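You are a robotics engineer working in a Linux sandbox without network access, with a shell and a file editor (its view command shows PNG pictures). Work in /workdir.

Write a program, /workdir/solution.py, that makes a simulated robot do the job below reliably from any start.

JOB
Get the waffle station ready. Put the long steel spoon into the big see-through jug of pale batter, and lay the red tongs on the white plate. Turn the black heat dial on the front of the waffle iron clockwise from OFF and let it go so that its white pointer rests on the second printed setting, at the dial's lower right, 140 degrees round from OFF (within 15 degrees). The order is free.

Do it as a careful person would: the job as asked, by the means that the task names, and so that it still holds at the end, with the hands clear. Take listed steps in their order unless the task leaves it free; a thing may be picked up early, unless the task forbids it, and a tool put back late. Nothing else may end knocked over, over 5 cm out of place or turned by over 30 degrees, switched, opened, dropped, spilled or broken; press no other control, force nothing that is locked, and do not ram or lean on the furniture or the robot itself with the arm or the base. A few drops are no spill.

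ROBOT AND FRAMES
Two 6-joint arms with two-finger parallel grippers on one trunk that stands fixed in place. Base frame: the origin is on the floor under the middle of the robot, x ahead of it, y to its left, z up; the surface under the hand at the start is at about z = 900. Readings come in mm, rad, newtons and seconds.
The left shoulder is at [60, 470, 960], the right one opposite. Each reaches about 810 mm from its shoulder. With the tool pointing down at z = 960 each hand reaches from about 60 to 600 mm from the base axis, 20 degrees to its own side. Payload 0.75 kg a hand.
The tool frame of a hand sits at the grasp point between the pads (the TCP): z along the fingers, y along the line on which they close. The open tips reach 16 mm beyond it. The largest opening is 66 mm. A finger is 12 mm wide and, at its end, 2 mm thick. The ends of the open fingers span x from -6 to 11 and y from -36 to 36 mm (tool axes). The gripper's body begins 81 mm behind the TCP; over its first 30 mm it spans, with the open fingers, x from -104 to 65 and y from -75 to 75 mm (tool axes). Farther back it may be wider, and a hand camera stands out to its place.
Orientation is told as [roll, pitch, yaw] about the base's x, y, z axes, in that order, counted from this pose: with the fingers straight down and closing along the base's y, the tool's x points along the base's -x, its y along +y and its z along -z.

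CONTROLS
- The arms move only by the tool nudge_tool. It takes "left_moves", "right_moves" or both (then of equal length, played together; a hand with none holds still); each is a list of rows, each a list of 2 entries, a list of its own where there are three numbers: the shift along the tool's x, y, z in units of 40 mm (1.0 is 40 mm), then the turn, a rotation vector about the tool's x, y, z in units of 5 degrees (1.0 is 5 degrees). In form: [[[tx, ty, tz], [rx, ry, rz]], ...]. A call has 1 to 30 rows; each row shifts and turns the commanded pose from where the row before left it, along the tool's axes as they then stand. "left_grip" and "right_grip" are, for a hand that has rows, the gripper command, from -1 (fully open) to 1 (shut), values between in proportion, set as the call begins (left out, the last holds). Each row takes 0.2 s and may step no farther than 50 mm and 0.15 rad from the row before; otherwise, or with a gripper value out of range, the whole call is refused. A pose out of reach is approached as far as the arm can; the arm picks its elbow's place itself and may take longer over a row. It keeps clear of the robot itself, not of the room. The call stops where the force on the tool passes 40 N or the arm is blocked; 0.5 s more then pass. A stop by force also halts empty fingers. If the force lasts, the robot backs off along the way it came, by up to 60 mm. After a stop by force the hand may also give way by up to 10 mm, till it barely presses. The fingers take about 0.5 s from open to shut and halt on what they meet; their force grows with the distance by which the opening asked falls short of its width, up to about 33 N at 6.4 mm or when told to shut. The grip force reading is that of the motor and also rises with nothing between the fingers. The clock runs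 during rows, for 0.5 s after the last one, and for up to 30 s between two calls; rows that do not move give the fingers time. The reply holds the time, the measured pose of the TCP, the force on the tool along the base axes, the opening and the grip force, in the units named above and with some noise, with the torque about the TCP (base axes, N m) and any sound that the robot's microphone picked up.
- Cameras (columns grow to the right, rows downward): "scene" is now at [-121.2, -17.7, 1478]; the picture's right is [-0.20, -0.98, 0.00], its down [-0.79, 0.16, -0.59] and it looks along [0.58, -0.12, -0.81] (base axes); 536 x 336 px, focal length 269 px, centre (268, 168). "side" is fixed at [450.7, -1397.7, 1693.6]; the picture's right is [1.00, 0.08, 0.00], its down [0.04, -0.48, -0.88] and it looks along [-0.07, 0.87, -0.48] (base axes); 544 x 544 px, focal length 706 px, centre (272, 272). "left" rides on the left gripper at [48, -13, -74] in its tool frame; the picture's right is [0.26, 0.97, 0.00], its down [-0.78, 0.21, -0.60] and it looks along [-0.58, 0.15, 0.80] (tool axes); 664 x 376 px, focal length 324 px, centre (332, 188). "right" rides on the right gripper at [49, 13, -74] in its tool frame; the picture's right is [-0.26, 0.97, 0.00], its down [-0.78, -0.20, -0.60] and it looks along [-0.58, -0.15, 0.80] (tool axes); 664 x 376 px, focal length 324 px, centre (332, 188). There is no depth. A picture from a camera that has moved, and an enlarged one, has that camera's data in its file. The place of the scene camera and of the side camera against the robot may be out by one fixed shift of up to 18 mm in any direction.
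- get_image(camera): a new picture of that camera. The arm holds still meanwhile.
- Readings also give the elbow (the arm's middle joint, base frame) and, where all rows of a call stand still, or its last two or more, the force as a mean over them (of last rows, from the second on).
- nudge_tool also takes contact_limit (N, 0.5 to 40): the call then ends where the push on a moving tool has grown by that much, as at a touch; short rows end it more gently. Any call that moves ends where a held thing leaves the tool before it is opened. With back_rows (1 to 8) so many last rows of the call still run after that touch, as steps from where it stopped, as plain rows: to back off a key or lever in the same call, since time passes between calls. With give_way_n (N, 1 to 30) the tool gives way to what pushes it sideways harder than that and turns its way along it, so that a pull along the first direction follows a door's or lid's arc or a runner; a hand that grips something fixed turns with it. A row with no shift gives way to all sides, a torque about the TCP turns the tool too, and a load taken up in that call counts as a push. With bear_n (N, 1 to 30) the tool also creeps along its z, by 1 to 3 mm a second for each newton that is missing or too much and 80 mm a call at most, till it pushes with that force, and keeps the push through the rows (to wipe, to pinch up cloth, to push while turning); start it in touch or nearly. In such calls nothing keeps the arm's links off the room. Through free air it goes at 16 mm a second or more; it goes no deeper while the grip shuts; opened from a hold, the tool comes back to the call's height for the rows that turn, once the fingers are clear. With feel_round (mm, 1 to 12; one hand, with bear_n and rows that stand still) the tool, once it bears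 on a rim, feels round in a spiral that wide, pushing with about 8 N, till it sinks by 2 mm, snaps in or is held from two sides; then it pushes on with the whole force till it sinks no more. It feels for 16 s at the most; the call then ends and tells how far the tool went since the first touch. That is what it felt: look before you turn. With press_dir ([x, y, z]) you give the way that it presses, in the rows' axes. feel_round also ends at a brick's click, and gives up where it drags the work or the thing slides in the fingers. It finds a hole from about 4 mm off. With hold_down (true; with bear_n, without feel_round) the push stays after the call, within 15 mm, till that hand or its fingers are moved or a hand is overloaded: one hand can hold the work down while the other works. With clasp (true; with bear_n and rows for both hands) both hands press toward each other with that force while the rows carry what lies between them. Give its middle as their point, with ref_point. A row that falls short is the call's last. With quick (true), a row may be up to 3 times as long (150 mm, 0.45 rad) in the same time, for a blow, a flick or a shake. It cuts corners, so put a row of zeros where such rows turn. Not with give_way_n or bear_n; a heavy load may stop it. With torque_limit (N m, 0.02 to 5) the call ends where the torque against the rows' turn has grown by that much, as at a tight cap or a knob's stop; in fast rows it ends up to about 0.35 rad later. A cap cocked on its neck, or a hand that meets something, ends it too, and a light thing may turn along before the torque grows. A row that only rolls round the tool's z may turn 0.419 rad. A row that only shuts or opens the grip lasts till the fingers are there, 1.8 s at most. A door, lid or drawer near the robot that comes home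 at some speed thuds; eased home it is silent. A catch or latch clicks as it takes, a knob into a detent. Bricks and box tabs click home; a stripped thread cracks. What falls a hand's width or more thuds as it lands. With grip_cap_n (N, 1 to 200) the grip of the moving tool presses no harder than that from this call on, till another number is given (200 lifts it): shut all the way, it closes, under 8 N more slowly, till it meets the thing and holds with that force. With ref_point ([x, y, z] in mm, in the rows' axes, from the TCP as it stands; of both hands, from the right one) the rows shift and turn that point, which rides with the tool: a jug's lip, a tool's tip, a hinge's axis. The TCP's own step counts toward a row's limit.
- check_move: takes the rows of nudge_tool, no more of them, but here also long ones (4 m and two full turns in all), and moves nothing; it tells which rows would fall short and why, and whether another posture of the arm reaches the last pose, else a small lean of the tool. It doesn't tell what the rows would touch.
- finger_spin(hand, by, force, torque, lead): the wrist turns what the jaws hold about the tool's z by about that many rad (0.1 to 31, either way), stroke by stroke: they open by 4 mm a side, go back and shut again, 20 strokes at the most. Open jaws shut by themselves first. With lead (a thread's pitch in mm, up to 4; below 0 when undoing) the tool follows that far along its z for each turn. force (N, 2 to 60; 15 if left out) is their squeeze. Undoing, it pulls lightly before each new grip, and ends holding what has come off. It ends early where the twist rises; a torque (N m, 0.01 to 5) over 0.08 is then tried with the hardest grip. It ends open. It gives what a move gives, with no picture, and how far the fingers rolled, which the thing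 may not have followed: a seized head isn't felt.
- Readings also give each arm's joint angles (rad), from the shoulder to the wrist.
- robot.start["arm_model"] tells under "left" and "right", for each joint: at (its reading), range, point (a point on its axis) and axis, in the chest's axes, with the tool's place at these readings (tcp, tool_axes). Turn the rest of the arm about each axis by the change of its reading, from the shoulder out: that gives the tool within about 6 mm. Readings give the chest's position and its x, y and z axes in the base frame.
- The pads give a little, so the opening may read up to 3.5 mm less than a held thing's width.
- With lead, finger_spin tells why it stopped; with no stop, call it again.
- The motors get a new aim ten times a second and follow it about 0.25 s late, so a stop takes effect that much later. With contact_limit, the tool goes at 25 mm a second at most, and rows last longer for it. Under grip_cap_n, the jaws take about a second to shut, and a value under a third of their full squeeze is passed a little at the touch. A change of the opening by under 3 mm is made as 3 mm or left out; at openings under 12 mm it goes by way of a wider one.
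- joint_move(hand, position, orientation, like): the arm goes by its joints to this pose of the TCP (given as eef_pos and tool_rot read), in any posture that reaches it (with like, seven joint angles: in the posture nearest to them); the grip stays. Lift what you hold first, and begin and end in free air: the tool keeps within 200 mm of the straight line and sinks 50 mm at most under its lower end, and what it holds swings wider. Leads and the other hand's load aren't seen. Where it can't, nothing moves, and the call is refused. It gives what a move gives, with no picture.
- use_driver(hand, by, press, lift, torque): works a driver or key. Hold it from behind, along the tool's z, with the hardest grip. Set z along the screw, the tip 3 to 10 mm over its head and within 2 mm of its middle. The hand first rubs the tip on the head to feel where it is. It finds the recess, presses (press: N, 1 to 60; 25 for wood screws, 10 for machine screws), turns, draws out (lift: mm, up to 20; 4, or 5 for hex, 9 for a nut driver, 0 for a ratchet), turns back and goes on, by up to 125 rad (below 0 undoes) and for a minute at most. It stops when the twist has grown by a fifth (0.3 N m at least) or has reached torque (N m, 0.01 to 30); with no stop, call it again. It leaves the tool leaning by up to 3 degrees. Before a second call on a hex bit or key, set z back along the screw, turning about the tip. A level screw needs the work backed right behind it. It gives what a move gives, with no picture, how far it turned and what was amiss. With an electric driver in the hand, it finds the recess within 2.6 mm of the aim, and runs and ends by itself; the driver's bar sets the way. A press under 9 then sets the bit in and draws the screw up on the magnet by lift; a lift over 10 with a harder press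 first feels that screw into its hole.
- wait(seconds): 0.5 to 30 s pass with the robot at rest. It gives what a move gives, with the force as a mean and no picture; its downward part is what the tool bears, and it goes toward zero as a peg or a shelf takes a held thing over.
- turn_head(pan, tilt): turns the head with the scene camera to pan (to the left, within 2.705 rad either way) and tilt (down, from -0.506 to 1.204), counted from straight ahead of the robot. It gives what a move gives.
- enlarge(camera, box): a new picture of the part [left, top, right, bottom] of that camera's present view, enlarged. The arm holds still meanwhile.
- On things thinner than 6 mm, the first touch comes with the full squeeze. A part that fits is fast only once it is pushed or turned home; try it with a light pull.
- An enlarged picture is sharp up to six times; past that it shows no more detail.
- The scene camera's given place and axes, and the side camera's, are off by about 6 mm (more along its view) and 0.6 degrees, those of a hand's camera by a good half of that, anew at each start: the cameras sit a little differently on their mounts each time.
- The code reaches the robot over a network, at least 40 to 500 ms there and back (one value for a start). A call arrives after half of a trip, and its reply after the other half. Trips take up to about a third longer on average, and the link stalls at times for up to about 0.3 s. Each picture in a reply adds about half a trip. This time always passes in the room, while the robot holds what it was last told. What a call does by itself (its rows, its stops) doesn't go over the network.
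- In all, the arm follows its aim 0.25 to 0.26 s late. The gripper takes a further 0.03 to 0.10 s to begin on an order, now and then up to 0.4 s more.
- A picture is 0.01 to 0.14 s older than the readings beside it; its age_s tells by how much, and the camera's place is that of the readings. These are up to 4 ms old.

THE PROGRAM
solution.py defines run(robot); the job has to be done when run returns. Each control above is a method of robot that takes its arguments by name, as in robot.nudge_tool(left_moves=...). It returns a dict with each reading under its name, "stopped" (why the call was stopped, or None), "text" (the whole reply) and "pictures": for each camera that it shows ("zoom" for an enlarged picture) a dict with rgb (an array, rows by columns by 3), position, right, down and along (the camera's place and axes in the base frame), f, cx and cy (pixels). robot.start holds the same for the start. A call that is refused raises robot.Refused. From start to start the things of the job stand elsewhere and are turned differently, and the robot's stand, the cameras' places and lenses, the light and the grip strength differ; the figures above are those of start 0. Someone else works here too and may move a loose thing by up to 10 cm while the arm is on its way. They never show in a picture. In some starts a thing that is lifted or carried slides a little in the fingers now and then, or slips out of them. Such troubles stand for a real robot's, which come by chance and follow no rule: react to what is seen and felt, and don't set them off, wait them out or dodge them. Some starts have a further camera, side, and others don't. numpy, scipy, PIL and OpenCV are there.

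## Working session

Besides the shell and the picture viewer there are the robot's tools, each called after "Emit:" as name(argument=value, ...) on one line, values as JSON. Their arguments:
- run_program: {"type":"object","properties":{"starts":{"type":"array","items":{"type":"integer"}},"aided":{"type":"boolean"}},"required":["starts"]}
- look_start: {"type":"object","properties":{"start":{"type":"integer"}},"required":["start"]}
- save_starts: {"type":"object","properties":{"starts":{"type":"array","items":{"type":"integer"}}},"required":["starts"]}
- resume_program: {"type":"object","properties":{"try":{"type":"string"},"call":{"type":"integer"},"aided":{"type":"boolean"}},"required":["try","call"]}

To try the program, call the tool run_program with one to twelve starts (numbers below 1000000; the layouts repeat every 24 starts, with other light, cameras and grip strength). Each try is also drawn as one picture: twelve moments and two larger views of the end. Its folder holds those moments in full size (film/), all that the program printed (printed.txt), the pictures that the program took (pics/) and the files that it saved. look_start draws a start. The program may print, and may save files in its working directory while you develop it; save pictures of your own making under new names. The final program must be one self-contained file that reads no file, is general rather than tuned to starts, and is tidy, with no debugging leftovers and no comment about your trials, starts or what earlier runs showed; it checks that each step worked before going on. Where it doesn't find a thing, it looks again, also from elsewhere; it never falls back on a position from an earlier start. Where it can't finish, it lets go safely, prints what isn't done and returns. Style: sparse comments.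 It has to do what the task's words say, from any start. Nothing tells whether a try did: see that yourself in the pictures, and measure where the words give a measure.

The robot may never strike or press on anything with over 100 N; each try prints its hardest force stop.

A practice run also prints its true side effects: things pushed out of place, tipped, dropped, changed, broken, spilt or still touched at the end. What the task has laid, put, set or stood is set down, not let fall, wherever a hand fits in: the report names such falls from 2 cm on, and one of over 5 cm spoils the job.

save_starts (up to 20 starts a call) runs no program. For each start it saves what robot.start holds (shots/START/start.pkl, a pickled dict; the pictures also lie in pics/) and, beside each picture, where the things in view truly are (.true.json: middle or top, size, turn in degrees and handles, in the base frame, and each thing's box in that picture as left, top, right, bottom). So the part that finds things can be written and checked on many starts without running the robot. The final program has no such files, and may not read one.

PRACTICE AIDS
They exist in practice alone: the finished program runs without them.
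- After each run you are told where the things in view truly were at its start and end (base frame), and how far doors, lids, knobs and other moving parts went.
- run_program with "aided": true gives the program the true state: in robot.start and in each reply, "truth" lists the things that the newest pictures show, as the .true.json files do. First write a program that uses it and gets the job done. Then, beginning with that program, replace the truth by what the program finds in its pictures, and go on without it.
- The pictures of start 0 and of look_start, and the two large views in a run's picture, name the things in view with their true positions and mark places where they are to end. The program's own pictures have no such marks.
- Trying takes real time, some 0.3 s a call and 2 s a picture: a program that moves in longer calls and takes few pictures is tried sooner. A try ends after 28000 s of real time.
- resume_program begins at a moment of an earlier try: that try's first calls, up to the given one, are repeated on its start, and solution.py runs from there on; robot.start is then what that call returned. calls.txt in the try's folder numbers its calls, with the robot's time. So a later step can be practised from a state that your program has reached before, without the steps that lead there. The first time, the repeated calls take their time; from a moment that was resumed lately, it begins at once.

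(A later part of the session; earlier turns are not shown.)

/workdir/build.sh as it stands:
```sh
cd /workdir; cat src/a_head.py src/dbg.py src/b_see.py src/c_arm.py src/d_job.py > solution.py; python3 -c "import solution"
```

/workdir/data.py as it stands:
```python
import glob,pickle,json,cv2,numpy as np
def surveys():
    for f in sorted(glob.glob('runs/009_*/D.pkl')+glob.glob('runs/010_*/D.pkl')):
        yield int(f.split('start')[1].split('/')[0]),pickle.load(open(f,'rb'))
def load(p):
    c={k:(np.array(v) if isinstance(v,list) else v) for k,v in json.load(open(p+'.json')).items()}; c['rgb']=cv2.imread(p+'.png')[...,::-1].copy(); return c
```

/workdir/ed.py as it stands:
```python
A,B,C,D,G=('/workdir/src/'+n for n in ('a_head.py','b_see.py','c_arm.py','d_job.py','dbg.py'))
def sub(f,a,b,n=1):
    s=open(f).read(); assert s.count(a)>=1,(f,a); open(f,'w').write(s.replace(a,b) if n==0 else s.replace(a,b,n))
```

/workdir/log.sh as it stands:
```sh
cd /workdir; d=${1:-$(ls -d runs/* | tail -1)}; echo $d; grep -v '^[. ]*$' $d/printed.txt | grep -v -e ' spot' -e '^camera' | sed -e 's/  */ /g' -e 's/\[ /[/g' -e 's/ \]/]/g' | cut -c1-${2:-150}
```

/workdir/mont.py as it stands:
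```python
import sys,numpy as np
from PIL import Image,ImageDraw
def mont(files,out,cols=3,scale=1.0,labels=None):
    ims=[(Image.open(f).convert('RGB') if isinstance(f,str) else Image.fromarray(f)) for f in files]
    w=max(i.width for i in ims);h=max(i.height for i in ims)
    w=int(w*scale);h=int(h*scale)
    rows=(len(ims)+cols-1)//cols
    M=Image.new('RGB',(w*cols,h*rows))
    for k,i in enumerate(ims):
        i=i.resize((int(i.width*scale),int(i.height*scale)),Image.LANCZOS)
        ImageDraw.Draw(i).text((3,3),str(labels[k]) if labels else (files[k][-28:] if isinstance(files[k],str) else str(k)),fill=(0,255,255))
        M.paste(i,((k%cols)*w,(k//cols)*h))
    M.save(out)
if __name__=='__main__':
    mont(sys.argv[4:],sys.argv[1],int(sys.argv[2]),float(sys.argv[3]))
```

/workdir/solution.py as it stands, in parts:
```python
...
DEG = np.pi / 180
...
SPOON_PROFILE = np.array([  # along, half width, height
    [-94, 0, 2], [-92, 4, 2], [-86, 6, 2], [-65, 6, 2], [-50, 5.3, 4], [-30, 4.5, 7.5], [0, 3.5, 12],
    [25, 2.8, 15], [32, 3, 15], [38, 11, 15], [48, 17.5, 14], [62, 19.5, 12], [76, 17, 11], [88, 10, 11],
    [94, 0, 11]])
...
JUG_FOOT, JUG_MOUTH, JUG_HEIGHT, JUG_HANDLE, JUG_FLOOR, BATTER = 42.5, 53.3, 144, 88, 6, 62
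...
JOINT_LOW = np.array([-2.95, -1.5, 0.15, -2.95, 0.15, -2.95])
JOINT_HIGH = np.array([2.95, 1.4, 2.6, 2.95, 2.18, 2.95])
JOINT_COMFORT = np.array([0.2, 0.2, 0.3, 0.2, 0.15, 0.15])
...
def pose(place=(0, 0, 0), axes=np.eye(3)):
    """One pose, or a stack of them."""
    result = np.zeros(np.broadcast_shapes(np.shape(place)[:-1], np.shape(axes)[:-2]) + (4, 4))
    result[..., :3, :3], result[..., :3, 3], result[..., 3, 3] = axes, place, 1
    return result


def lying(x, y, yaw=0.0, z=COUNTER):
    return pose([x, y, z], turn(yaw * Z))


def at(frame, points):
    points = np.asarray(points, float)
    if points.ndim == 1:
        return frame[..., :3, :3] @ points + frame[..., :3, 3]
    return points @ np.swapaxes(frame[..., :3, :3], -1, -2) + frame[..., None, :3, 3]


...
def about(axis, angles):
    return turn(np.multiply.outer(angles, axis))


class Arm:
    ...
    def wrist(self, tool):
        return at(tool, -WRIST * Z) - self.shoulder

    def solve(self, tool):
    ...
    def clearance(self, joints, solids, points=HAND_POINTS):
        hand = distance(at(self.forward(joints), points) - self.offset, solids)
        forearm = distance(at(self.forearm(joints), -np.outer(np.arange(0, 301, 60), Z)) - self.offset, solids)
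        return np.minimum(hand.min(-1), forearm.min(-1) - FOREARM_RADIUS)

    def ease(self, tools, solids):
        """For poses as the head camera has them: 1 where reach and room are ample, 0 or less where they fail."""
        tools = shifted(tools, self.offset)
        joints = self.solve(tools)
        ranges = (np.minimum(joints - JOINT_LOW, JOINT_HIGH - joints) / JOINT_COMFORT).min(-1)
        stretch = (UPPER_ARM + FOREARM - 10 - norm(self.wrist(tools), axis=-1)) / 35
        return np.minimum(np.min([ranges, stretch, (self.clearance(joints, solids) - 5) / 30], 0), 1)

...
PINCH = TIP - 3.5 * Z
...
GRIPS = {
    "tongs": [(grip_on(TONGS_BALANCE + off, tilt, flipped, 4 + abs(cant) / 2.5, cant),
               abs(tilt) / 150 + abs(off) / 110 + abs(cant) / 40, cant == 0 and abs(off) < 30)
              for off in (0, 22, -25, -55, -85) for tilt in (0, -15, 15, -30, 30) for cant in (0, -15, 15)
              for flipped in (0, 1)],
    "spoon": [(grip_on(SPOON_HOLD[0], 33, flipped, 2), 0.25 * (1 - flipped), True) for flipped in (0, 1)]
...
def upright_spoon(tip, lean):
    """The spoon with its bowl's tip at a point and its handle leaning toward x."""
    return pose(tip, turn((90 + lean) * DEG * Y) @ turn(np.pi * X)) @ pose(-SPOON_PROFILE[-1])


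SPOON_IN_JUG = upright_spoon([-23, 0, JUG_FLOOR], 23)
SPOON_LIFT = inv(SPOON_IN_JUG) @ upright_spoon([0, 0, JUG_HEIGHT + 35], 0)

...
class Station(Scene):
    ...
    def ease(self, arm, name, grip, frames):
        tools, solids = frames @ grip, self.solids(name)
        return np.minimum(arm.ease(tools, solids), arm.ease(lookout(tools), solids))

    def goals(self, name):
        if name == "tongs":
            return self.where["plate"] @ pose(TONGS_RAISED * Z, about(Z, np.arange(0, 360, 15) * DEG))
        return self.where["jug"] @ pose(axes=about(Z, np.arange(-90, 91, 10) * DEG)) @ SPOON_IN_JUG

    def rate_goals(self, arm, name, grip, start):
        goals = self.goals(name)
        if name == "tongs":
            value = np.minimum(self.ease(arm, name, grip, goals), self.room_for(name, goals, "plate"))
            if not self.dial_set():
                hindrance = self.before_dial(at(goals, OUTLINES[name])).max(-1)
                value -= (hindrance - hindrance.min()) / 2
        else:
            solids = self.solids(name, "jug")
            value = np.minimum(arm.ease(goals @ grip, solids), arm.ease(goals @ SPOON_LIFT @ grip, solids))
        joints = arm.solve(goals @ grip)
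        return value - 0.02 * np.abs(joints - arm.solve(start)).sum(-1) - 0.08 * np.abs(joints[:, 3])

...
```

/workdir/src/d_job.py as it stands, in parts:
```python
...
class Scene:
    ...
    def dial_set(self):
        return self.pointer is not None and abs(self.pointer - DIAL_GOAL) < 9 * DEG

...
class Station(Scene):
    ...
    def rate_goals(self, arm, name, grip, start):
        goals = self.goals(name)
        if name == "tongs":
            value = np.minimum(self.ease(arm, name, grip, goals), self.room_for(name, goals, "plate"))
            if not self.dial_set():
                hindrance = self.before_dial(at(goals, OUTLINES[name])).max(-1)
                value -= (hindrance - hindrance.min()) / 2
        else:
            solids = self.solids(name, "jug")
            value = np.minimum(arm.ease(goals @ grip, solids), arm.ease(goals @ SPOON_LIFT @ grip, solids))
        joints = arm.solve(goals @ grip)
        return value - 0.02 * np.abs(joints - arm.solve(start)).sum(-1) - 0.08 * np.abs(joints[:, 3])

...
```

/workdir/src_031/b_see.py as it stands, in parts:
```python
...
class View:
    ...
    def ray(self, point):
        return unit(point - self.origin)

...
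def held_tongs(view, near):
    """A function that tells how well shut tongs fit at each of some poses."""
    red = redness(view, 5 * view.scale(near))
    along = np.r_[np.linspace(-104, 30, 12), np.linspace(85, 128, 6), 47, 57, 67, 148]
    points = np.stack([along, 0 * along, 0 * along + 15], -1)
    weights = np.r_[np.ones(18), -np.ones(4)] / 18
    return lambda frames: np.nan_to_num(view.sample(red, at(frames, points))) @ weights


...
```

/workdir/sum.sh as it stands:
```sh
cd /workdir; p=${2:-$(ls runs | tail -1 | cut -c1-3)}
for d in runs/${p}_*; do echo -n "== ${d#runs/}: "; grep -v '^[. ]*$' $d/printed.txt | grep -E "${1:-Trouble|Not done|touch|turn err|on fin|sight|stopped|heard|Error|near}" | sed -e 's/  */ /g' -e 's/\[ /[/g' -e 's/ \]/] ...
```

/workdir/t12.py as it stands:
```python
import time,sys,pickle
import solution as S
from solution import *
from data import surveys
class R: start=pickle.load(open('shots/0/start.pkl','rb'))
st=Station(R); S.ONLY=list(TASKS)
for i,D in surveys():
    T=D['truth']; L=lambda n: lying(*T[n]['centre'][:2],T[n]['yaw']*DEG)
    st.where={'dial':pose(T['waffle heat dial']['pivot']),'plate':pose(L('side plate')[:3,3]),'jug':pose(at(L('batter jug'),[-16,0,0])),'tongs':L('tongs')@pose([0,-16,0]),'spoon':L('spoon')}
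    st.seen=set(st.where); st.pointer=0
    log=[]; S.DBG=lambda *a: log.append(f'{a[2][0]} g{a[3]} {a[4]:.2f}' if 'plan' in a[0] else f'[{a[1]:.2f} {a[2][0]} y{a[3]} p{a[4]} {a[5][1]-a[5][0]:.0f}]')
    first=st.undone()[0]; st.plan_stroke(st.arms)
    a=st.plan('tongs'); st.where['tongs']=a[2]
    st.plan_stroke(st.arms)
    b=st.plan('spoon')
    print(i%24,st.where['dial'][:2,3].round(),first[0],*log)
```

```bash
cd /workdir && cat > t32.py <<'E'
import pickle,solution as S
from solution import *
class R: start=pickle.load(open('shots/0/start.pkl','rb'))
st=Station(R); S.QUIET=True
arm=st.arms[0]
for dial,jug in (([556,-21],[625,150]),([539,-19],[606,151]),([606,81],[665,397])):
  st.where={'dial':pose([*dial,964]),'jug':pose([*jug,900])}
  solids=st.solids('jug'); g=GRIPS['spoon'][1][0]
  print(jug)
  for yaw,goal in list(zip(range(-90,91,10),st.goals('spoon')))[3:11]:
    o=[]
    for t in (goal@g,goal@SPOON_LIFT@g):
        j=arm.solve(t); o.append(f'rng {(np.minimum(j-JOINT_LOW,JOINT_HIGH-j)/JOINT_COMFORT).min():5.2f} j{np.argmin(np.minimum(j-JOINT_LOW,JOINT_HIGH-j)/JOINT_COMFORT)} wr {norm(arm.wrist(t)):.0f} cl {arm.clearance(j,solids):.0f}')
    print(yaw,*o,sep=' | ')
E
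python3 t32.py; grep -h "sight" runs/032_start64/printed.txt runs/031_start40/printed.txt
```

```text
camera left [ 0.4  0.8 -2.3] 0.97
camera right [1.7 3.7 4. ] 0.87
[625, 150]
-60 | rng -0.50 j2 wr 621 cl 29 | rng -0.50 j2 wr 622 cl 57
-50 | rng -0.50 j2 wr 614 cl 30 | rng -0.50 j2 wr 609 cl 63
-40 | rng -0.50 j2 wr 610 cl 23 | rng  0.39 j2 wr 601 cl 76
-30 | rng -0.50 j2 wr 608 cl 19 | rng  0.61 j2 wr 597 cl 85
-20 | rng -0.50 j2 wr 610 cl 19 | rng  0.43 j2 wr 600 cl 95
-10 | rng -0.50 j2 wr 614 cl 23 | rng -0.50 j2 wr 608 cl 102
0 | rng -0.50 j2 wr 620 cl 31 | rng -0.50 j2 wr 621 cl 114
10 | rng -0.50 j2 wr 629 cl 35 | rng -0.50 j2 wr 638 cl 116
[606, 151]
-60 | rng -0.09 j2 wr 605 cl 18 | rng -0.50 j2 wr 608 cl 48
-50 | rng  0.57 j2 wr 598 cl 25 | rng  0.79 j2 wr 595 cl 62
-40 | rng  0.82 j2 wr 594 cl 22 | rng  1.19 j2 wr 587 cl 78
-30 | rng  0.89 j2 wr 593 cl 19 | rng  1.30 j2 wr 584 cl 87
-20 | rng  0.81 j2 wr 594 cl 18 | rng  1.17 j2 wr 587 cl 97
-10 | rng  0.55 j2 wr 598 cl 19 | rng  0.75 j2 wr 595 cl 102
0 | rng -0.19 j2 wr 605 cl 22 | rng -0.50 j2 wr 609 cl 108
10 | rng -0.50 j2 wr 614 cl 25 | rng -0.50 j2 wr 626 cl 109
[665, 397]
-60 | rng -0.50 j2 wr 608 cl 27 | rng -0.50 j2 wr 635 cl 78
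-50 | rng  0.70 j2 wr 596 cl 33 | rng -0.50 j2 wr 613 cl 76
-40 | rng  1.19 j2 wr 586 cl 30 | rng  0.77 j2 wr 595 cl 86
-30 | rng  1.49 j2 wr 579 cl 27 | rng  1.44 j2 wr 580 cl 95
-20 | rng  1.67 j2 wr 574 cl 26 | rng  1.78 j2 wr 571 cl 105
-10 | rng  1.75 j2 wr 572 cl 27 | rng  1.93 j2 wr 566 cl 110
0 | rng  1.73 j2 wr 572 cl 30 | rng  1.89 j2 wr 567 cl 115
10 | rng  1.62 j2 wr 576 cl 27 | rng  1.68 j2 wr 574 cl 110
 sight tongs 0.94 [373.8 -68.  902.7][  -0.    -0.  -176.4] [-16.4   4.    2.7]
 sight plate 0.85 [ 346.5 -406.1  900.9][0. 0. 0.] [-11.4   8.8   0.9]
 sight tongs 0.93 [ 339.6 -144.2  901.7][  0.    0.  134.1] [-15.3  -0.2   1.7]
 sight plate 0.63 [ 333.7 -411.   920. ][0. 0. 0.] [-24.2   4.   20. ]
 sight dial 0.45 [544.2 -15.9 963. ][ 3.4 -2.7 -0.9] [-11.7   5.4  -1. ]
 sight tongs 0.95 [372.3 -68.1 904.3][  -0.    -0.  -176.7] [-8.5 -5.6  4.3]
 sight tongs 0.95 [ 358.1 -120.2  903.8][  0.    0.  161.7] [-6.1 -4.7  3.8]
 sight plate 0.83 [ 345.  -406.9  901. ][0. 0. 0.] [-6.9 -5.3  1. ]
 sight dial 0.64 [546.3 -15.1 962.7][ 3.2 -0.2 -1. ] [ 2.8 -4.7 -1.3]
 sight jug 0.75 [605.8 157.5 898. ][0. 0. 0.] [-3.7 -2.2 -2. ]
 sight spoon 0.94 [309.4 290.2 902. ][  0.    0.  137.9] [-5.6 -4.2  2. ]
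```

```bash
cd /workdir && cat > e5.py <<'E'
from ed import *
sub(D,'''SPOON_IN_JUG = upright_spoon([-23, 0, JUG_FLOOR], 23)
SPOON_LIFT = inv(SPOON_IN_JUG) @''','''SPOON_LEANS = np.array([23, 17, 11, 4])  # less lean gives more reach, but less room at the rim
SPOON_IN_JUG = np.array([upright_spoon([30 - 2.3 * lean, 0, JUG_FLOOR], lean) for lean in SPOON_LEANS])
SPOON_LIFT = inv(SPOON_IN_JUG[0]) @''')
sub(D,'''        return self.where["jug"] @ pose(axes=about(Z, np.arange(-90, 91, 10) * DEG)) @ SPOON_IN_JUG
''','''        sides = self.where["jug"] @ pose(axes=about(Z, np.arange(-90, 91, 10) * DEG))
        return (sides[:, None] @ SPOON_IN_JUG).reshape(-1, 4, 4)
''')
sub(D,'''arm.ease(goals @ SPOON_LIFT @ grip, solids))
''','''arm.ease(goals @ SPOON_LIFT @ grip, solids))
            value -= np.resize(SPOON_LEANS[0] - SPOON_LEANS, len(goals)) / 50
''')
E
python3 e5.py && bash build.sh && cat > t33.py <<'E'
import pickle,solution as S
from solution import *
from data import surveys
class R: start=pickle.load(open('shots/0/start.pkl','rb'))
S.QUIET=True; st=Station(R)
arm=st.arms[0]; g=GRIPS['spoon'][1][0]
for k,F in enumerate(SPOON_IN_JUG): print(at(F,SPOON_PROFILE[-1]),at(F@g,PINCH),at(F@SPOON_LIFT,SPOON_PROFILE[-1]))
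for i,D in surveys():
    T=D['truth']; L=lambda n: lying(*T[n]['centre'][:2],T[n]['yaw']*DEG)
    o=[]
    for dx,dd in ((-20,-20),(0,0),(25,25),(70,0),(100,0)):
        st.where={'dial':pose(np.add(T['waffle heat dial']['pivot'],[dd,0,0])),'jug':pose(at(L('batter jug'),[-16,0,0])+dx*X)}
        v=st.rate_goals(arm,'spoon',g,lying(320,250)@g); k=v.argmax(); o.append(f'{v.max():.2f}/{SPOON_LEANS[k%4]}')
    print(i%24,*o,end=' | ')
E
python3 t33.py
```

```text
[-22.9   0.    6. ] [ 29.5   0.  114. ] [  0.   0. 179.]
[-9.1  0.   6. ] [ 31.8   0.  118.9] [ -4.4   0.  180.4]
[4.7 0.  6. ] [ 33.5   0.  122.5] [ -8.9   0.  180. ]
[20.8  0.   6. ] [ 35.2   0.  125.2] [-13.9   0.  177. ]
0 0.91/23 0.90/23 0.90/23 0.66/11 0.29/4 | 1 0.91/23 0.90/23 0.90/23 0.18/4 -0.82/4 | 2 0.80/23 0.79/23 0.77/17 -0.42/4 -1.38/4 | 3 0.91/23 0.91/23 0.90/23 0.62/11 0.04/4 | 4 0.91/23 0.90/23 0.90/23 0.57/11 0.09/4 | 5 0.92/23 0.91/23 0.91/23 0.77/17 0.48/4 | 6 0.88/23 0.78/23 0.67/17 -0.47/4 -1.40/11 | 7 0.91/23 0.90/23 0.90/23 0.26/4 -0.61/4 | 8 0.90/23 0.89/23 0.77/17 0.42/4 -0.34/4 | 9 0.91/23 0.91/23 0.90/23 0.78/17 0.48/4 | 10 0.87/23 0.87/23 0.82/23 -0.37/4 -1.37/4 | 11 0.92/23 0.92/23 0.91/23 0.90/23 0.65/11 | 12 0.91/23 0.90/23 0.90/23 0.46/4 -0.54/4 | 13 0.92/23 0.91/23 0.91/23 0.66/11 0.41/4 | 14 0.91/23 0.90/23 0.90/23 0.66/11 0.48/4 | 15 0.92/23 0.92/23 0.91/23 0.90/23 0.77/17 | 16 0.68/17 0.66/11 0.49/4 -0.92/4 -1.39/4 | 17 0.90/23 0.90/23 0.90/23 0.06/4 -0.94/4 | 18 0.90/23 0.89/23 0.77/17 -0.19/4 -1.19/4 | 19 0.91/23 0.91/23 0.90/23 0.48/4 -0.49/4 | 20 0.90/23 0.90/23 0.89/23 0.23/4 -0.77/4 | 21 0.91/23 0.91/23 0.90/23 0.89/23 0.75/17 | 22 0.90/23 0.89/23 0.77/17 -0.01/4 -1.02/4 | 23 0.92/23 0.91/23 0.91/23 0.87/23 0.61/11 | 
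```

```bash
cd /workdir && for d in runs/032_* ; do grep -B2 -A1 "cap_n': 22" $d/printed.txt | grep -v '^--' | sed -e 's/  */ /g' -e "s/{[^}]*}//" -e 's/ #[0-9]* t[0-9.]* l [0-9]*//' -e 's/ stop.*/ STOP/' | paste - - - - | sed "s/^/${d#runs/032_start} /" | cut -c1-230; done
```

```text
50   [497.5 339.3 910. ] F [-4. -2. 8.] gap 33.00 1.30 	 touch [ 1.9 0.9 -3.8]	  [497.3 339.6 909.9] F [-2. 1. 7.] gap 8.70 19.90 	  [500.1 337.9 982.8] F [ 1. -1. -8.] gap 8.70 19.80 
51   [359.7 333.9 917.1] F [ 0. -2. 10.] gap 31.40 0.10 	 touch [ 2.2 -0.2 3.3]	  [359.6 333.8 917.1] F [-0. -0. 8.] gap 8.90 20.10 	  [360.6 331.4 991.2] F [ -1. -0. -11.] gap 8.60 20.70 
54   [362.4 296.1 917.5] F [ 1. -2. 9.] gap 33.00 0.10 	 touch [-2.6 0.2 0.5]	  [362.2 295.7 917.1] F [-3. 0. 7.] gap 6.00 20.10 	  [363.7 295.5 990.4] F [ -0. 0. -11.] gap 6.00 20.20 
54   [313.6 204.1 914.6] F [-4. 2. 8.] gap 31.60 0.00 	 touch [2.3 0.1 0.8]	  [312.7 202.7 914.4] F [-2. 4. 4.] gap 8.50 24.10 	  [313.7 203.2 987. ] F [ 2. 1. -11.] gap 8.50 23.40 
56   [328.4 178.8 914.5] F [ 0. -3. 8.] gap 31.90 0.10 	 touch [ 1.8 -1.4 0.7]	  [325.4 178.9 914.1] F [-1. -4. 10.] gap 8.60 22.30 	  [328.1 179.1 990.5] F [-2. 2. -9.] gap 8.60 22.30 
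57   [294.1 350.7 920.6] F [-1. -1. 10.] gap 32.50 0.10 	 touch [-1.4 -1.6 6.8]	  [294.9 350.2 920.1] F [-1. 2. 4.] gap 8.70 23.40 	  [294.8 347.1 972.4] F [-0. 0. -0.] gap 0.00 26.00 STOP
57   [296.5 341.2 920.6] F [-0. -2. 11.] gap 31.60 0.00 	 touch [-0.1 -1.2 6.8]	  [297.4 340.7 920.1] F [-2. 3. 4.] gap 8.40 23.40 	  [297. 339. 994.1] F [ 1. 1. -11.] gap 8.10 23.30 
59   [284.8 434.1 913.8] F [-3. 2. 13.] gap 32.50 0.50 	 touch [ 1.3 -1.2 0. ]	  [284. 432.3 913.6] F [ 1. -0. -2.] gap 9.60 4.20 STOP	  [283.6 432.1 913.7] F [ 4. -3. -0.] gap 8.50 20.90 STOP
59   [285.9 432.2 991. ] F [ 4. -2. -11.] gap 8.50 20.80 STOP			
60   [320.9 222.9 915.5] F [1. 0. 8.] gap 33.00 0.60 	 touch [ 1. -0.5 -1.5]	  [321.1 223.7 915.3] F [ 2. -1. 8.] gap 7.30 25.30 	  [321.9 222.2 991.8] F [ -0. 1. -10.] gap 7.30 26.00 
60   [280.3 194.4 915.8] F [-1. -1. 10.] gap 32.30 0.80 	 touch [ 0.7 -0.8 2. ]	  [279.7 195.4 915.8] F [-1. -6. 11.] gap 8.40 22.00 	  [279.7 193.4 953.2] F [-1. -3. 1.] gap 0.00 26.20 STOP
60   [279.9 190.1 915.6] F [-1. -1. 11.] gap 31.70 0.50 	 touch [0.8 0.3 1.8]	  [279.6 190.2 915.5] F [-3. -3. 14.] gap 8.40 21.40 	  [279.8 188. 987.7] F [ 0. 1. -8.] gap 8.10 19.90 
63   [397.4 243.7 914.8] F [-2. 1. 9.] gap 32.90 0.10 	 touch [1.5 1.4 0.6]	  [397.3 242.8 914.8] F [-4. 3. 6.] gap 6.70 28.20 	  [398.3 241.8 988. ] F [ 2. -2. -10.] gap 6.70 27.50 
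63   [282.9 75.8 911. ] F [-2. 0. 8.] gap 31.80 0.70 	 touch [ 2.2 -0.6 -2.8]	  [281.6 76.6 910.5] F [-4. 2. 7.] gap 8.50 23.90 	  [283.5 74.5 984. ] F [ 1. -3. -8.] gap 8.50 24.20 
65   [304.2 204.2 913.7] F [-4. 1. 12.] gap 31.30 0.00 	 touch [ 1.6 -0.9 -0.1]	  [304.3 202.5 913.3] F [-1. -0. 6.] gap 8.90 21.60 	  [304.7 201.8 985.5] F [ 1. -2. -10.] gap 8.60 21.90 
67   [360.3 231.9 915.5] F [ 1. -3. 9.] gap 31.90 0.10 	 touch [-0.7 -1.3 1.7]	  [358.3 231.6 915.4] F [ 1. -4. 9.] gap 9.10 21.70 	  [359.6 230.6 990.3] F [ -1. 2. -10.] gap 9.10 21.70 
70   [327.7 383. 914.2] F [-4. 4. 8.] gap 33.30 0.00 	 touch [1. 0.5 0.4]	  [327.8 383.1 914.1] F [-4. -1. 11.] gap 8.30 20.20 	  [327.7 382.1 983.8] F [ 2. -1. -11.] gap 8.30 20.60 
```

```bash
cd /workdir && python3 mont.py /tmp/a.png 3 0.8 $(for d in 031_start45 032_start54 032_start64; do n=$(ls runs/$d/pics/*right.png | sed -n 4p); n=$(basename $n | cut -c1-3); printf "runs/$d/pics/%03d_zoom.png " $((10#$n+1)); done); for d in 031_start45 032_start54 032_start64; do bash log.sh runs/$d | grep -A5 -m1 "cap_n': 200" | grep '#'; done
```

```text
 #24 t39.0 r 6 {'cap_n': 200.0, '_grip': 1.0} [390.8 -108. 918.5] F [0. 1. 6.] gap 10.80 29.00 
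 #25 t42.1 r 12 {} [390.6 -106.1 991.9] F [2. 1. -8.] gap 10.60 28.50 
 #26 t45.1 r 10 {} [343.1 -284.8 1045.1] F [11. 9. 2.] gap 10.60 28.20 
 #26 t33.1 r 6 {'cap_n': 200.0, '_grip': 1.0} [312.6 -51.9 918.4] F [0. 2. 7.] gap 10.70 29.70 
 #27 t36.0 r 12 {} [313.8 -51.2 991.4] F [1. 1. -10.] gap 10.70 30.40 
 #28 t38.8 r 10 {} [298.4 -255.2 1044.7] F [11. 10. 4.] gap 10.70 29.90 
 #24 t33.6 r 6 {'cap_n': 200.0, '_grip': 1.0} [376.3 -71.4 917.3] F [4. 5. 10.] gap 10.80 29.40 
 #25 t36.7 r 12 {} [378.2 -68.9 992.3] F [-2. -3. -11.] gap 10.80 29.30 
 #26 t40.7 r 16 {} [293.3 -359.1 1043.9] F [13. 6. 4.] gap 10.70 29.40 
```

View /tmp/a.png

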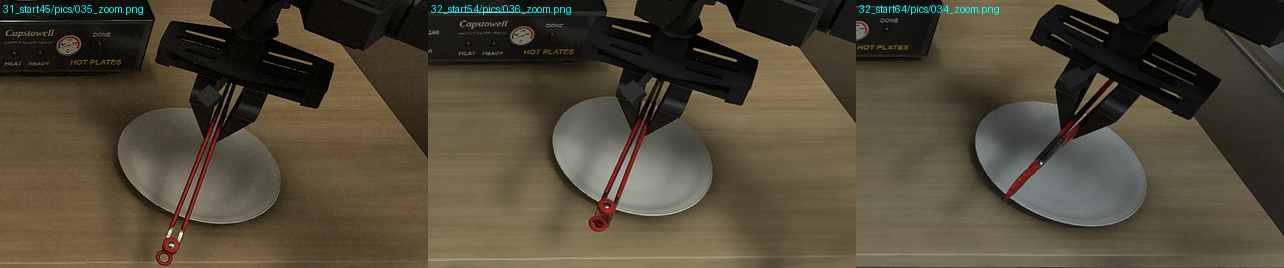

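```bash
cd /workdir && python3 mont.py /tmp/a.png 3 0.65 $(for d in 031_start45 032_start54 032_start64 031_start29 030_start28 028_start28; do ls runs/$d/pics/*right.png | sed -n 4p; done)
```

```text
(no output)
```

View /tmp/a.png

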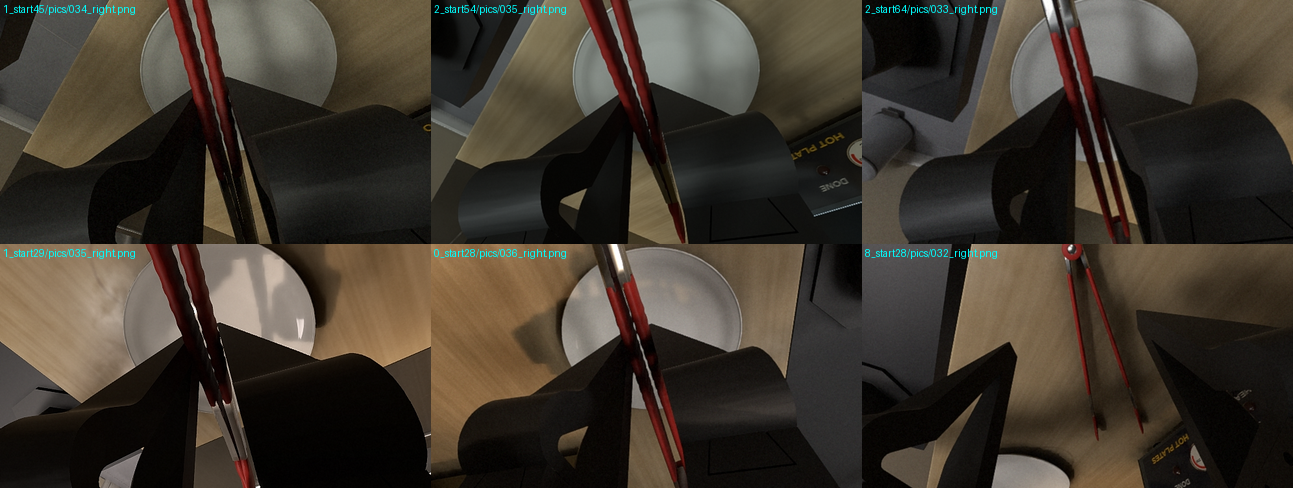

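```bash
cd /workdir && cat > e6.py <<'E'
from ed import *
sub(B,"-np.ones(4)] / 18","-np.ones(4)] / 30")
sub(D,'''            if not self.dial_set():
''','''            value -= 0.1 * np.abs(goals[:, :3, 0] @ self.cameras["scene"].ray(goals[0, :3, 3]))  # best seen side-on
            if not self.dial_set():
''')
E
python3 e6.py && bash build.sh && python3 t12.py | tail -24 | cut -d']' -f3- | tr '\n' '|'
```

```text
 r g0 0.95 [0.65 l y-5 p29 140] l g1 0.89| r g1 0.95 [0.67 l y0 p29 140] l g1 0.94| r g19 -0.18 l g12 0.86 [0.67 l y0 p29 140] l g1 0.82| r g67 0.50 [0.67 l y0 p29 140] l g1 0.60| r g1 0.94 [0.65 l y-5 p29 140] l g1 0.88| r g1 0.96 [0.67 l y0 p29 140] l g1 0.58| r g0 0.90 [0.65 l y-5 p29 140] l g1 -0.90 l g3 0.85| l g24 0.57 [0.11 l y-10 p29 49] l g1 0.93| r g1 0.95 [0.59 r y0 p24 49] l g1 0.94| r g84 -0.27 l g1 0.87 [0.59 l y0 p24 49] l g1 0.93| r g7 0.82 [0.67 l y0 p29 140] l g1 0.91| r g84 0.26 l g0 0.67 [0.08 l y0 p34 140] l g1 0.36 l g3 0.90| r g0 0.92 [0.65 l y-5 p29 140] l g1 -0.80 l g2 0.94| r g0 0.93 [0.67 l y0 p29 140] l g1 0.94| r g1 0.94 [0.65 l y-5 p29 140] l g1 -1.80 l g4 0.83| r g12 0.72 [0.67 l y0 p29 140] l g1 -0.62 l g4 0.83| r g1 0.91 [0.65 l y-5 p29 140] l g1 0.63| r g7 0.69 [0.59 r y0 p24 49] l g1 0.91| r g1 0.95 [0.67 l y0 p29 140] l g1 0.92| r g6 0.52 [0.59 r y0 p24 49] l g1 0.66| r g12 0.81 [0.67 l y0 p29 140] l g1 0.92| r g0 0.92 [0.59 r y0 p24 49] l g1 0.92| r g1 0.95 [0.67 l y0 p29 140] l g1 0.71| r g7 0.71 [0.65 l y-5 p29 140] l g1 0.30 l g2 0.94|
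```

Emit:
run_program(starts=[64,88,112,78,74,82])

```text
start 64: the program ran to its end; ended at 181 s after 108 calls; force stops 0; side effects: none; picture: runs/033_start64/film.png
truly, at the start (base frame, mm): spoon middle [312.0, 287.0, 909.0], turned 141.0 degrees; batter jug middle [590.0, 151.0, 973.0], turned -179.0 degrees; tongs middle [373.0, -85.0, 915.0], turned -179.0 degrees; side plate middle [345.0, -408.0, 910.0], turned -148.0 degrees; waffle heat dial middle [532.0, -19.0, 964.0], turned to 0.0 degrees (shut 0.0, open 210.0); blender speed dial middle [650.0, 671.0, 1066.0], turned to 0.0 degrees (shut 0.0, open 120.0)
truly, at the end (base frame, mm): spoon middle [641.0, 146.0, 996.0], turned 149.0 degrees; batter jug middle [593.0, 156.0, 973.0], turned -177.0 degrees; tongs middle [353.0, -425.0, 932.0], turned -138.0 degrees; side plate middle [345.0, -408.0, 910.0], turned -148.0 degrees; waffle heat dial middle [532.0, -19.0, 964.0], turned to 141.1 degrees (shut 0.0, open 210.0); blender speed dial middle [650.0, 671.0, 1066.0], turned to 0.0 degrees (shut 0.0, open 120.0)
truly, parts that move: waffle heat dial turns from 0 (shut) to 210 (open) degrees: 0 at the start, 0 to 141.1 on the way, 141.1 at the end; blender speed dial turns from 0 (shut) to 120 (open) degrees: 0 at the start, 0 to 0 on the way, 0 at the end; top counter unit drawer slides from 0 (shut) to 475 (open) mm: 0 at the start, 0 to 0 on the way, 0 at the end; waffle iron lid turns from 0 (shut) to 86 (open) degrees: -0 at the start, -0 to -0 on the way, -0 at the end; second counter unit drawer slides from 0 (shut) to 475 (open) mm: 0 at the start, 0 to 0 on the way, 0 at the end; pulse key slides from 0 (shut) to 2 (open) mm: -0 at the start, -0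 to -0 on the way, -0 at the end; right counter cupboard door turns from 0 (shut) to 108 (open) degrees: 0 at the start, 0 to 0 on the way, 0 at the end
                                                                                                                                                                                                                                                                                                                                                                                                                                                                                                                                                                                                                                                                                                                                                                                                                                                                                                                                                                                                                                                                                                                                                                                                                                                                                                                                                                                                                                                                                                                                                                                                                                                                                                                                                                                                                                                                                                                                                                                                                                                                                                                                                                                                                                                                                                                                       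                                                                                                                                                                                                                                                           .

start 88: the program ran to its end; ended at 171 s after 107 calls; force stops 0; side effects: none; picture: runs/033_start88/film.png
truly, at the start (base frame, mm): spoon middle [312.0, 287.0, 909.0], turned 141.0 degrees; batter jug middle [590.0, 151.0, 973.0], turned -179.0 degrees; tongs middle [373.0, -85.0, 915.0], turned -179.0 degrees; side plate middle [345.0, -408.0, 910.0], turned -148.0 degrees; waffle heat dial middle [532.0, -19.0, 964.0], turned to 0.0 degrees (shut 0.0, open 210.0); blender speed dial middle [650.0, 671.0, 1066.0], turned to 0.0 degrees (shut 0.0, open 120.0)
truly, at the end (base frame, mm): spoon middle [634.0, 142.0, 995.0], turned 164.0 degrees; batter jug middle [590.0, 153.0, 973.0], turned -178.0 degrees; tongs middle [348.0, -421.0, 932.0], turned -138.0 degrees; side plate middle [345.0, -408.0, 910.0], turned -148.0 degrees; waffle heat dial middle [532.0, -19.0, 964.0], turned to 136.1 degrees (shut 0.0, open 210.0); blender speed dial middle [650.0, 671.0, 1066.0], turned to 0.0 degrees (shut 0.0, open 120.0)
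truly, parts that move: waffle heat dial turns from 0 (shut) to 210 (open) degrees: 0 at the start, 0 to 140.2 on the way, 136.1 at the end; blender speed dial turns from 0 (shut) to 120 (open) degrees: 0 at the start, 0 to 0 on the way, 0 at the end; top counter unit drawer slides from 0 (shut) to 475 (open) mm: 0 at the start, 0 to 0 on the way, 0 at the end; waffle iron lid turns from 0 (shut) to 86 (open) degrees: -0 at the start, -0 to -0 on the way, -0 at the end; second counter unit drawer slides from 0 (shut) to 475 (open) mm: 0 at the start, 0 to 0 on the way, 0 at the end; right counter cupboard door turns from 0 (shut) to 108 (open) degrees: 0 at the start, 0 to 0 on the way, 0 at the end
                                                                                                                                                                                                                                                                                                                                                                                                                                                                                                                                                                                                                                                                                                                                                                                                                                                                                                                                                                                                                                                                                                                                                                                                                                                                                                                                                                                                                                                                                                                                                                                                                                                                                                                                                           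                                                                                                                                                                                                                                                                                                                                                                                                                                                                                                                                                                                                                                                                                                                                                                                                                                       .

start 112: the program ran to its end; ended at 167 s after 107 calls; force stops 0; side effects: none; picture: runs/033_start112/film.png
truly, at the start (base frame, mm): spoon middle [312.0, 287.0, 909.0], turned 141.0 degrees; batter jug middle [590.0, 151.0, 973.0], turned -179.0 degrees; tongs middle [373.0, -85.0, 915.0], turned -179.0 degrees; side plate middle [345.0, -408.0, 910.0], turned -148.0 degrees; waffle heat dial middle [532.0, -19.0, 964.0], turned to 0.0 degrees (shut 0.0, open 210.0); blender speed dial middle [650.0, 671.0, 1066.0], turned to 0.0 degrees (shut 0.0, open 120.0)
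truly, at the end (base frame, mm): spoon middle [632.0, 148.0, 995.0], turned 155.0 degrees; batter jug middle [587.0, 162.0, 973.0], turned -180.0 degrees; tongs middle [363.0, -415.0, 932.0], turned -139.0 degrees; side plate middle [345.0, -408.0, 910.0], turned -148.0 degrees; waffle heat dial middle [532.0, -19.0, 964.0], turned to 137.0 degrees (shut 0.0, open 210.0); blender speed dial middle [650.0, 671.0, 1066.0], turned to 0.0 degrees (shut 0.0, open 120.0)
truly, parts that move: waffle heat dial turns from 0 (shut) to 210 (open) degrees: 0 at the start, 0 to 140.1 on the way, 137 at the end; blender speed dial turns from 0 (shut) to 120 (open) degrees: 0 at the start, 0 to 0 on the way, 0 at the end; top counter unit drawer slides from 0 (shut) to 475 (open) mm: 0 at the start, 0 to 0 on the way, 0 at the end; waffle iron lid turns from 0 (shut) to 86 (open) degrees: -0 at the start, -0 to -0 on the way, -0 at the end; second counter unit drawer slides from 0 (shut) to 475 (open) mm: 0 at the start, 0 to 0 on the way, 0 at the end; right counter cupboard door turns from 0 (shut) to 108 (open) degrees: 0 at the start, 0 to 0 on the way, 0 at the end
                                                                                                                                                                                                                                                                                                                                                                                                                                                                                                                                                                                                                                                                                                                                                                                                                                                                                                                                                                                                                                                                                                                                                                                                                                                                    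                                                                                                                                                                                                                                                                                                                                                                                                                                                                                                                                                                                                                                                                                                                                                                                                                                                                                                                                                                                                                                                                                                                                                                                                                                                                                                                              .

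start 78: the program ran to its end; ended at 278 s after 168 calls; force stops 0; side effects: none; picture: runs/033_start78/film.png
truly, at the start (base frame, mm): spoon middle [353.0, 300.0, 909.0], turned 173.0 degrees; batter jug middle [581.0, 199.0, 973.0], turned -157.0 degrees; tongs middle [318.0, -43.0, 912.0], turned -21.0 degrees; side plate middle [363.0, -298.0, 910.0], turned -24.0 degrees; waffle heat dial middle [532.0, -19.0, 964.0], turned to 0.0 degrees (shut 0.0, open 210.0); blender speed dial middle [650.0, 671.0, 1066.0], turned to 0.0 degrees (shut 0.0, open 120.0)
truly, at the end (base frame, mm): spoon middle [622.0, 188.0, 996.0], turned -177.0 degrees; batter jug middle [581.0, 198.0, 973.0], turned -156.0 degrees; tongs middle [360.0, -271.0, 932.0], turned 30.0 degrees; side plate middle [363.0, -298.0, 910.0], turned -25.0 degrees; waffle heat dial middle [532.0, -19.0, 964.0], turned to 140.2 degrees (shut 0.0, open 210.0); blender speed dial middle [650.0, 671.0, 1066.0], turned to 0.0 degrees (shut 0.0, open 120.0)
truly, parts that move: waffle heat dial turns from 0 (shut) to 210 (open) degrees: 0 at the start, 0 to 140.2 on the way, 140.2 at the end; blender speed dial turns from 0 (shut) to 120 (open) degrees: 0 at the start, 0 to 0 on the way, 0 at the end; top counter unit drawer slides from 0 (shut) to 475 (open) mm: 0 at the start, 0 to 0 on the way, 0 at the end; second counter unit drawer slides from 0 (shut) to 475 (open) mm: 0 at the start, 0 to 0 on the way, 0 at the end; waffle iron lid turns from 0 (shut) to 86 (open) degrees: -0 at the start, -0 to -0 on the way, -0 at the end; right counter cupboard door turns from 0 (shut) to 108 (open) degrees: 0 at the start, 0 to 0 on the way, 0 at the end
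                                                                                                                                                                                                                                                                                                                                                                                                                                                                                                                                                                                                                                                                                                                                                                                                                                                                                                                                                                                                                                                                                                                                                                                                                                                                                                                                                                                                                                                                                                                                                                                                                                                                                                                                                                                                                                                                                                                                                                                                                                                                                                                                                                                                                                                                                                                                                                                                                                                                                                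                                                                                                  .

start 74: the program ran to its end; ended at 205 s after 114 calls; force stops 0; side effects: none; picture: runs/033_start74/film.png
truly, at the start (base frame, mm): spoon middle [500.0, 376.0, 909.0], turned 83.0 degrees; batter jug middle [630.0, 392.0, 973.0], turned -162.0 degrees; tongs middle [457.0, 38.0, 915.0], turned -69.0 degrees; side plate middle [369.0, -269.0, 910.0], turned 57.0 degrees; waffle heat dial middle [582.0, 81.0, 964.0], turned to 0.0 degrees (shut 0.0, open 210.0)
truly, at the end (base frame, mm): spoon middle [670.0, 391.0, 993.0], turned 165.0 degrees; batter jug middle [630.0, 392.0, 973.0], turned -162.0 degrees; tongs middle [383.0, -276.0, 932.0], turned -120.0 degrees; side plate middle [369.0, -269.0, 910.0], turned 57.0 degrees; waffle heat dial middle [582.0, 81.0, 964.0], turned to 134.9 degrees (shut 0.0, open 210.0)
truly, parts that move: waffle heat dial turns from 0 (shut) to 210 (open) degrees: 0 at the start, 0 to 138.7 on the way, 134.9 at the end; top counter unit drawer slides from 0 (shut) to 475 (open) mm: 0 at the start, 0 to 0 on the way, 0 at the end; waffle iron lid turns from 0 (shut) to 86 (open) degrees: -0 at the start, -0 to -0 on the way, -0 at the end; second counter unit drawer slides from 0 (shut) to 475 (open) mm: 0 at the start, 0 to 0 on the way, 0 at the end; third counter unit drawer slides from 0 (shut) to 475 (open) mm: 0 at the start, 0 to 0 on the way, 0 at the end; blender speed dial turns from 0 (shut) to 120 (open) degrees: 0 at the start, 0 to 0 on the way, 0 at the end; frothing disc turns from 0 (shut) to 360 (open) degrees: 0 at the start, 0 to 0 on the way, 0 at the end; blender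 hood turns from 0 (shut) to 98 (open) degrees: -0 at the start, -0 to -0 on the way, -0 at the end
                                                                                                                                                                                                                                                                                                                                                                                                                                                                                                                                                                                                                                                                                                                                                                                                                                                                                                                                                                                                                                                                                                                                                                                                                                                                                                                                                                                                                                                                                                                                                                                                                                                                                                                                                                                                                                                                                                                                                                                                                                                                                                                                                                                                                                                                                                                                                                                            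                                                                                                                                                                                                      .

start 82: the program ran to its end; ended at 169 s after 102 calls; force stops 0; side effects: none; picture: runs/033_start82/film.png
truly, at the start (base frame, mm): spoon middle [288.0, 410.0, 909.0], turned -167.0 degrees; batter jug middle [578.0, 279.0, 973.0], turned 162.0 degrees; tongs middle [335.0, -34.0, 915.0], turned 172.0 degrees; side plate middle [333.0, -311.0, 910.0], turned -179.0 degrees; waffle heat dial middle [532.0, 31.0, 964.0], turned to 0.0 degrees (shut 0.0, open 210.0); blender speed dial middle [650.0, 721.0, 1066.0], turned to 0.0 degrees (shut 0.0, open 120.0)
truly, at the end (base frame, mm): spoon middle [608.0, 258.0, 991.0], turned 141.0 degrees; batter jug middle [578.0, 278.0, 973.0], turned 163.0 degrees; tongs middle [298.0, -308.0, 932.0], turned 74.0 degrees; side plate middle [333.0, -311.0, 910.0], turned -179.0 degrees; waffle heat dial middle [532.0, 31.0, 964.0], turned to 136.4 degrees (shut 0.0, open 210.0)
truly, parts that move: waffle heat dial turns from 0 (shut) to 210 (open) degrees: 0 at the start, 0 to 140.9 on the way, 136.4 at the end; blender speed dial turns from 0 (shut) to 120 (open) degrees: 0 at the start, 0 to 0 on the way, 0 at the end; top counter unit drawer slides from 0 (shut) to 475 (open) mm: 0 at the start, 0 to 0 on the way, 0 at the end; second counter unit drawer slides from 0 (shut) to 475 (open) mm: 0 at the start, 0 to 0 on the way, 0 at the end; waffle iron lid turns from 0 (shut) to 86 (open) degrees: -0 at the start, -0 to -0 on the way, -0 at the end; right counter cupboard door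 turns from 0 (shut) to 108 (open) degrees: 0 at the start, 0 to 0 on the way, 0 at the end
                                                                                                                                                                                                                                                                                                                                                                                                                                                                                                                                                                                                                                                                                                                                                                                                                                                                                                                                                                                                                                                                                                                                                                                                                                                                                                                                                                                                                                                                                                                                                                                                                                                                                                                                                                                                                                                                                                                                                                                                                                                                                                                                                                                                                                                                                                                                                                                                    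                                                                                                                                                                                              .
```

```bash
cd /workdir && bash sum.sh "Trouble|Not done|swing|stopped|heard|Error|touch" | cut -c1-300; bash log.sh runs/033_start112 | grep -E "sight jug|plan spoon";  bash log.sh runs/033_start112 | tail -24 | head -20; python3 mont.py /tmp/a.png 3 0.8 $(for s in 112 64; do ls runs/033_start$s/pics/*zoom.png | tail -7 | sed -n '1p;3p;6p'; done)
```

```text
== 033_start112:  T-2.8; swing 2.00 0.50 0.50; T8.1; T3.; swing 2.00 0.40 0.40; T-13.4;
== 033_start64:  T-2.2; swing 2.00 0.50 0.50; T-0.5; T2.9; swing 0.00 0.41 0.41; T-3.6;
== 033_start74: Trouble: the hand's camera does not find the tongs; T0.7; swing 2.00 0.45 0.45; T0.4; T-3.6; swing 2.00 0.48 0.48; T4.6;
== 033_start78:  T-0.5; swing 4.00 0.44 0.44; T3.;Trouble: the spoon cannot be seen under the hand; T0.2; T11.4; T0.2; #125 t203.8 l 11 {} [289.5 253.6 988.1] F [-3. 6. -3.] gap 0.00 25.30 stopped in row 11 (left hand): the held thing left the tool; the comma ;Trouble: the spoon slipped out of the f
== 033_start82:  T0.2; swing -2.00 0.44 0.44; T4.3; T5.; swing -6.00 0.51 0.51; T5.5;
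== 033_start88:  T-1.9; swing 0.00 0.50 0.50; T-0.2; T3.2; swing -6.00 0.40 0.40; T-3.7;
 plan spoon left 1 0.43 0.43 [633.8 123.6 996.2][-98.4 26.4 119.4]
 sight jug 0.33 [606.7 162.6 903.1][0. 0. 0.] [1.8 22.3 3.1]
 travel left 33.55 [[339.0, 267.0, 1206.0], [574.0, 181.0, 1206.0]]
 #89 t142.3 l 27 {} [575.4 182. 1204.4] F [-15. 7. -9.] gap 7.80 24.80 
 #90 t143.3 l 2 {} [575.7 182.2 1204.9] F [8. -2. 3.] gap 7.80 24.80 
 reach err [1.5 1. -0.9] [-0.3 0.1 -0.3]
 swing 2.00 0.40 0.40
 stays jug [604.8 140.3 900.] 0.89 [629.5 145.2 883.][0. 0. 0.]
 shaft 0.09
 #93 t148.7 l 20 {} [629.6 147.5 1053.2] F [-22. 13. -8.] gap 7.80 24.70 
 reach err [-1. -1.2 -2.2] [0. 0.1 0.1]
 #94 t150.2 l 4 {'ear_n': 5.0} [631. 146.9 1047.8] F [5. -3. 7.] gap 7.80 24.60 
 #95 t151.5 l 4 {'ear_n': 5.0} [630.8 147. 1035.3] F [4. -2. 6.] gap 7.80 25.40 
 #96 t152.9 l 4 {'ear_n': 5.0} [631. 146.4 1025.5] F [6. -3. 6.] gap 7.80 25.00 
 #97 t154.2 l 4 {'ear_n': 5.0} [631.4 145.5 1020.4] F [7. -4. 10.] gap 7.80 24.80 
 #98 t155.6 l 4 {'ear_n': 5.0} [632.2 145.3 1020.] F [6. -4. 9.] gap 7.80 25.20 
 touch [1.6 -3.4 -13.4]
 stays jug [604.7 140.4 900.] 0.54 [630. 146.7 881.7][0. 0. 0.]
 shaft 0.33
 #100 t157.0 l 2 {'_grip': 0.27} [631. 145.3 1015.2] F [5. -4. 9.] gap 23.70 0.10 
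 #101 t160.4 l 14 {} [600.3 162.9 1098.2] F [-1. -0. -9.] gap 23.70 0.10 
 travel left 24.16 [[384.0, 401.0, 1170.0], [240.0, 560.0, 1170.0]]
```

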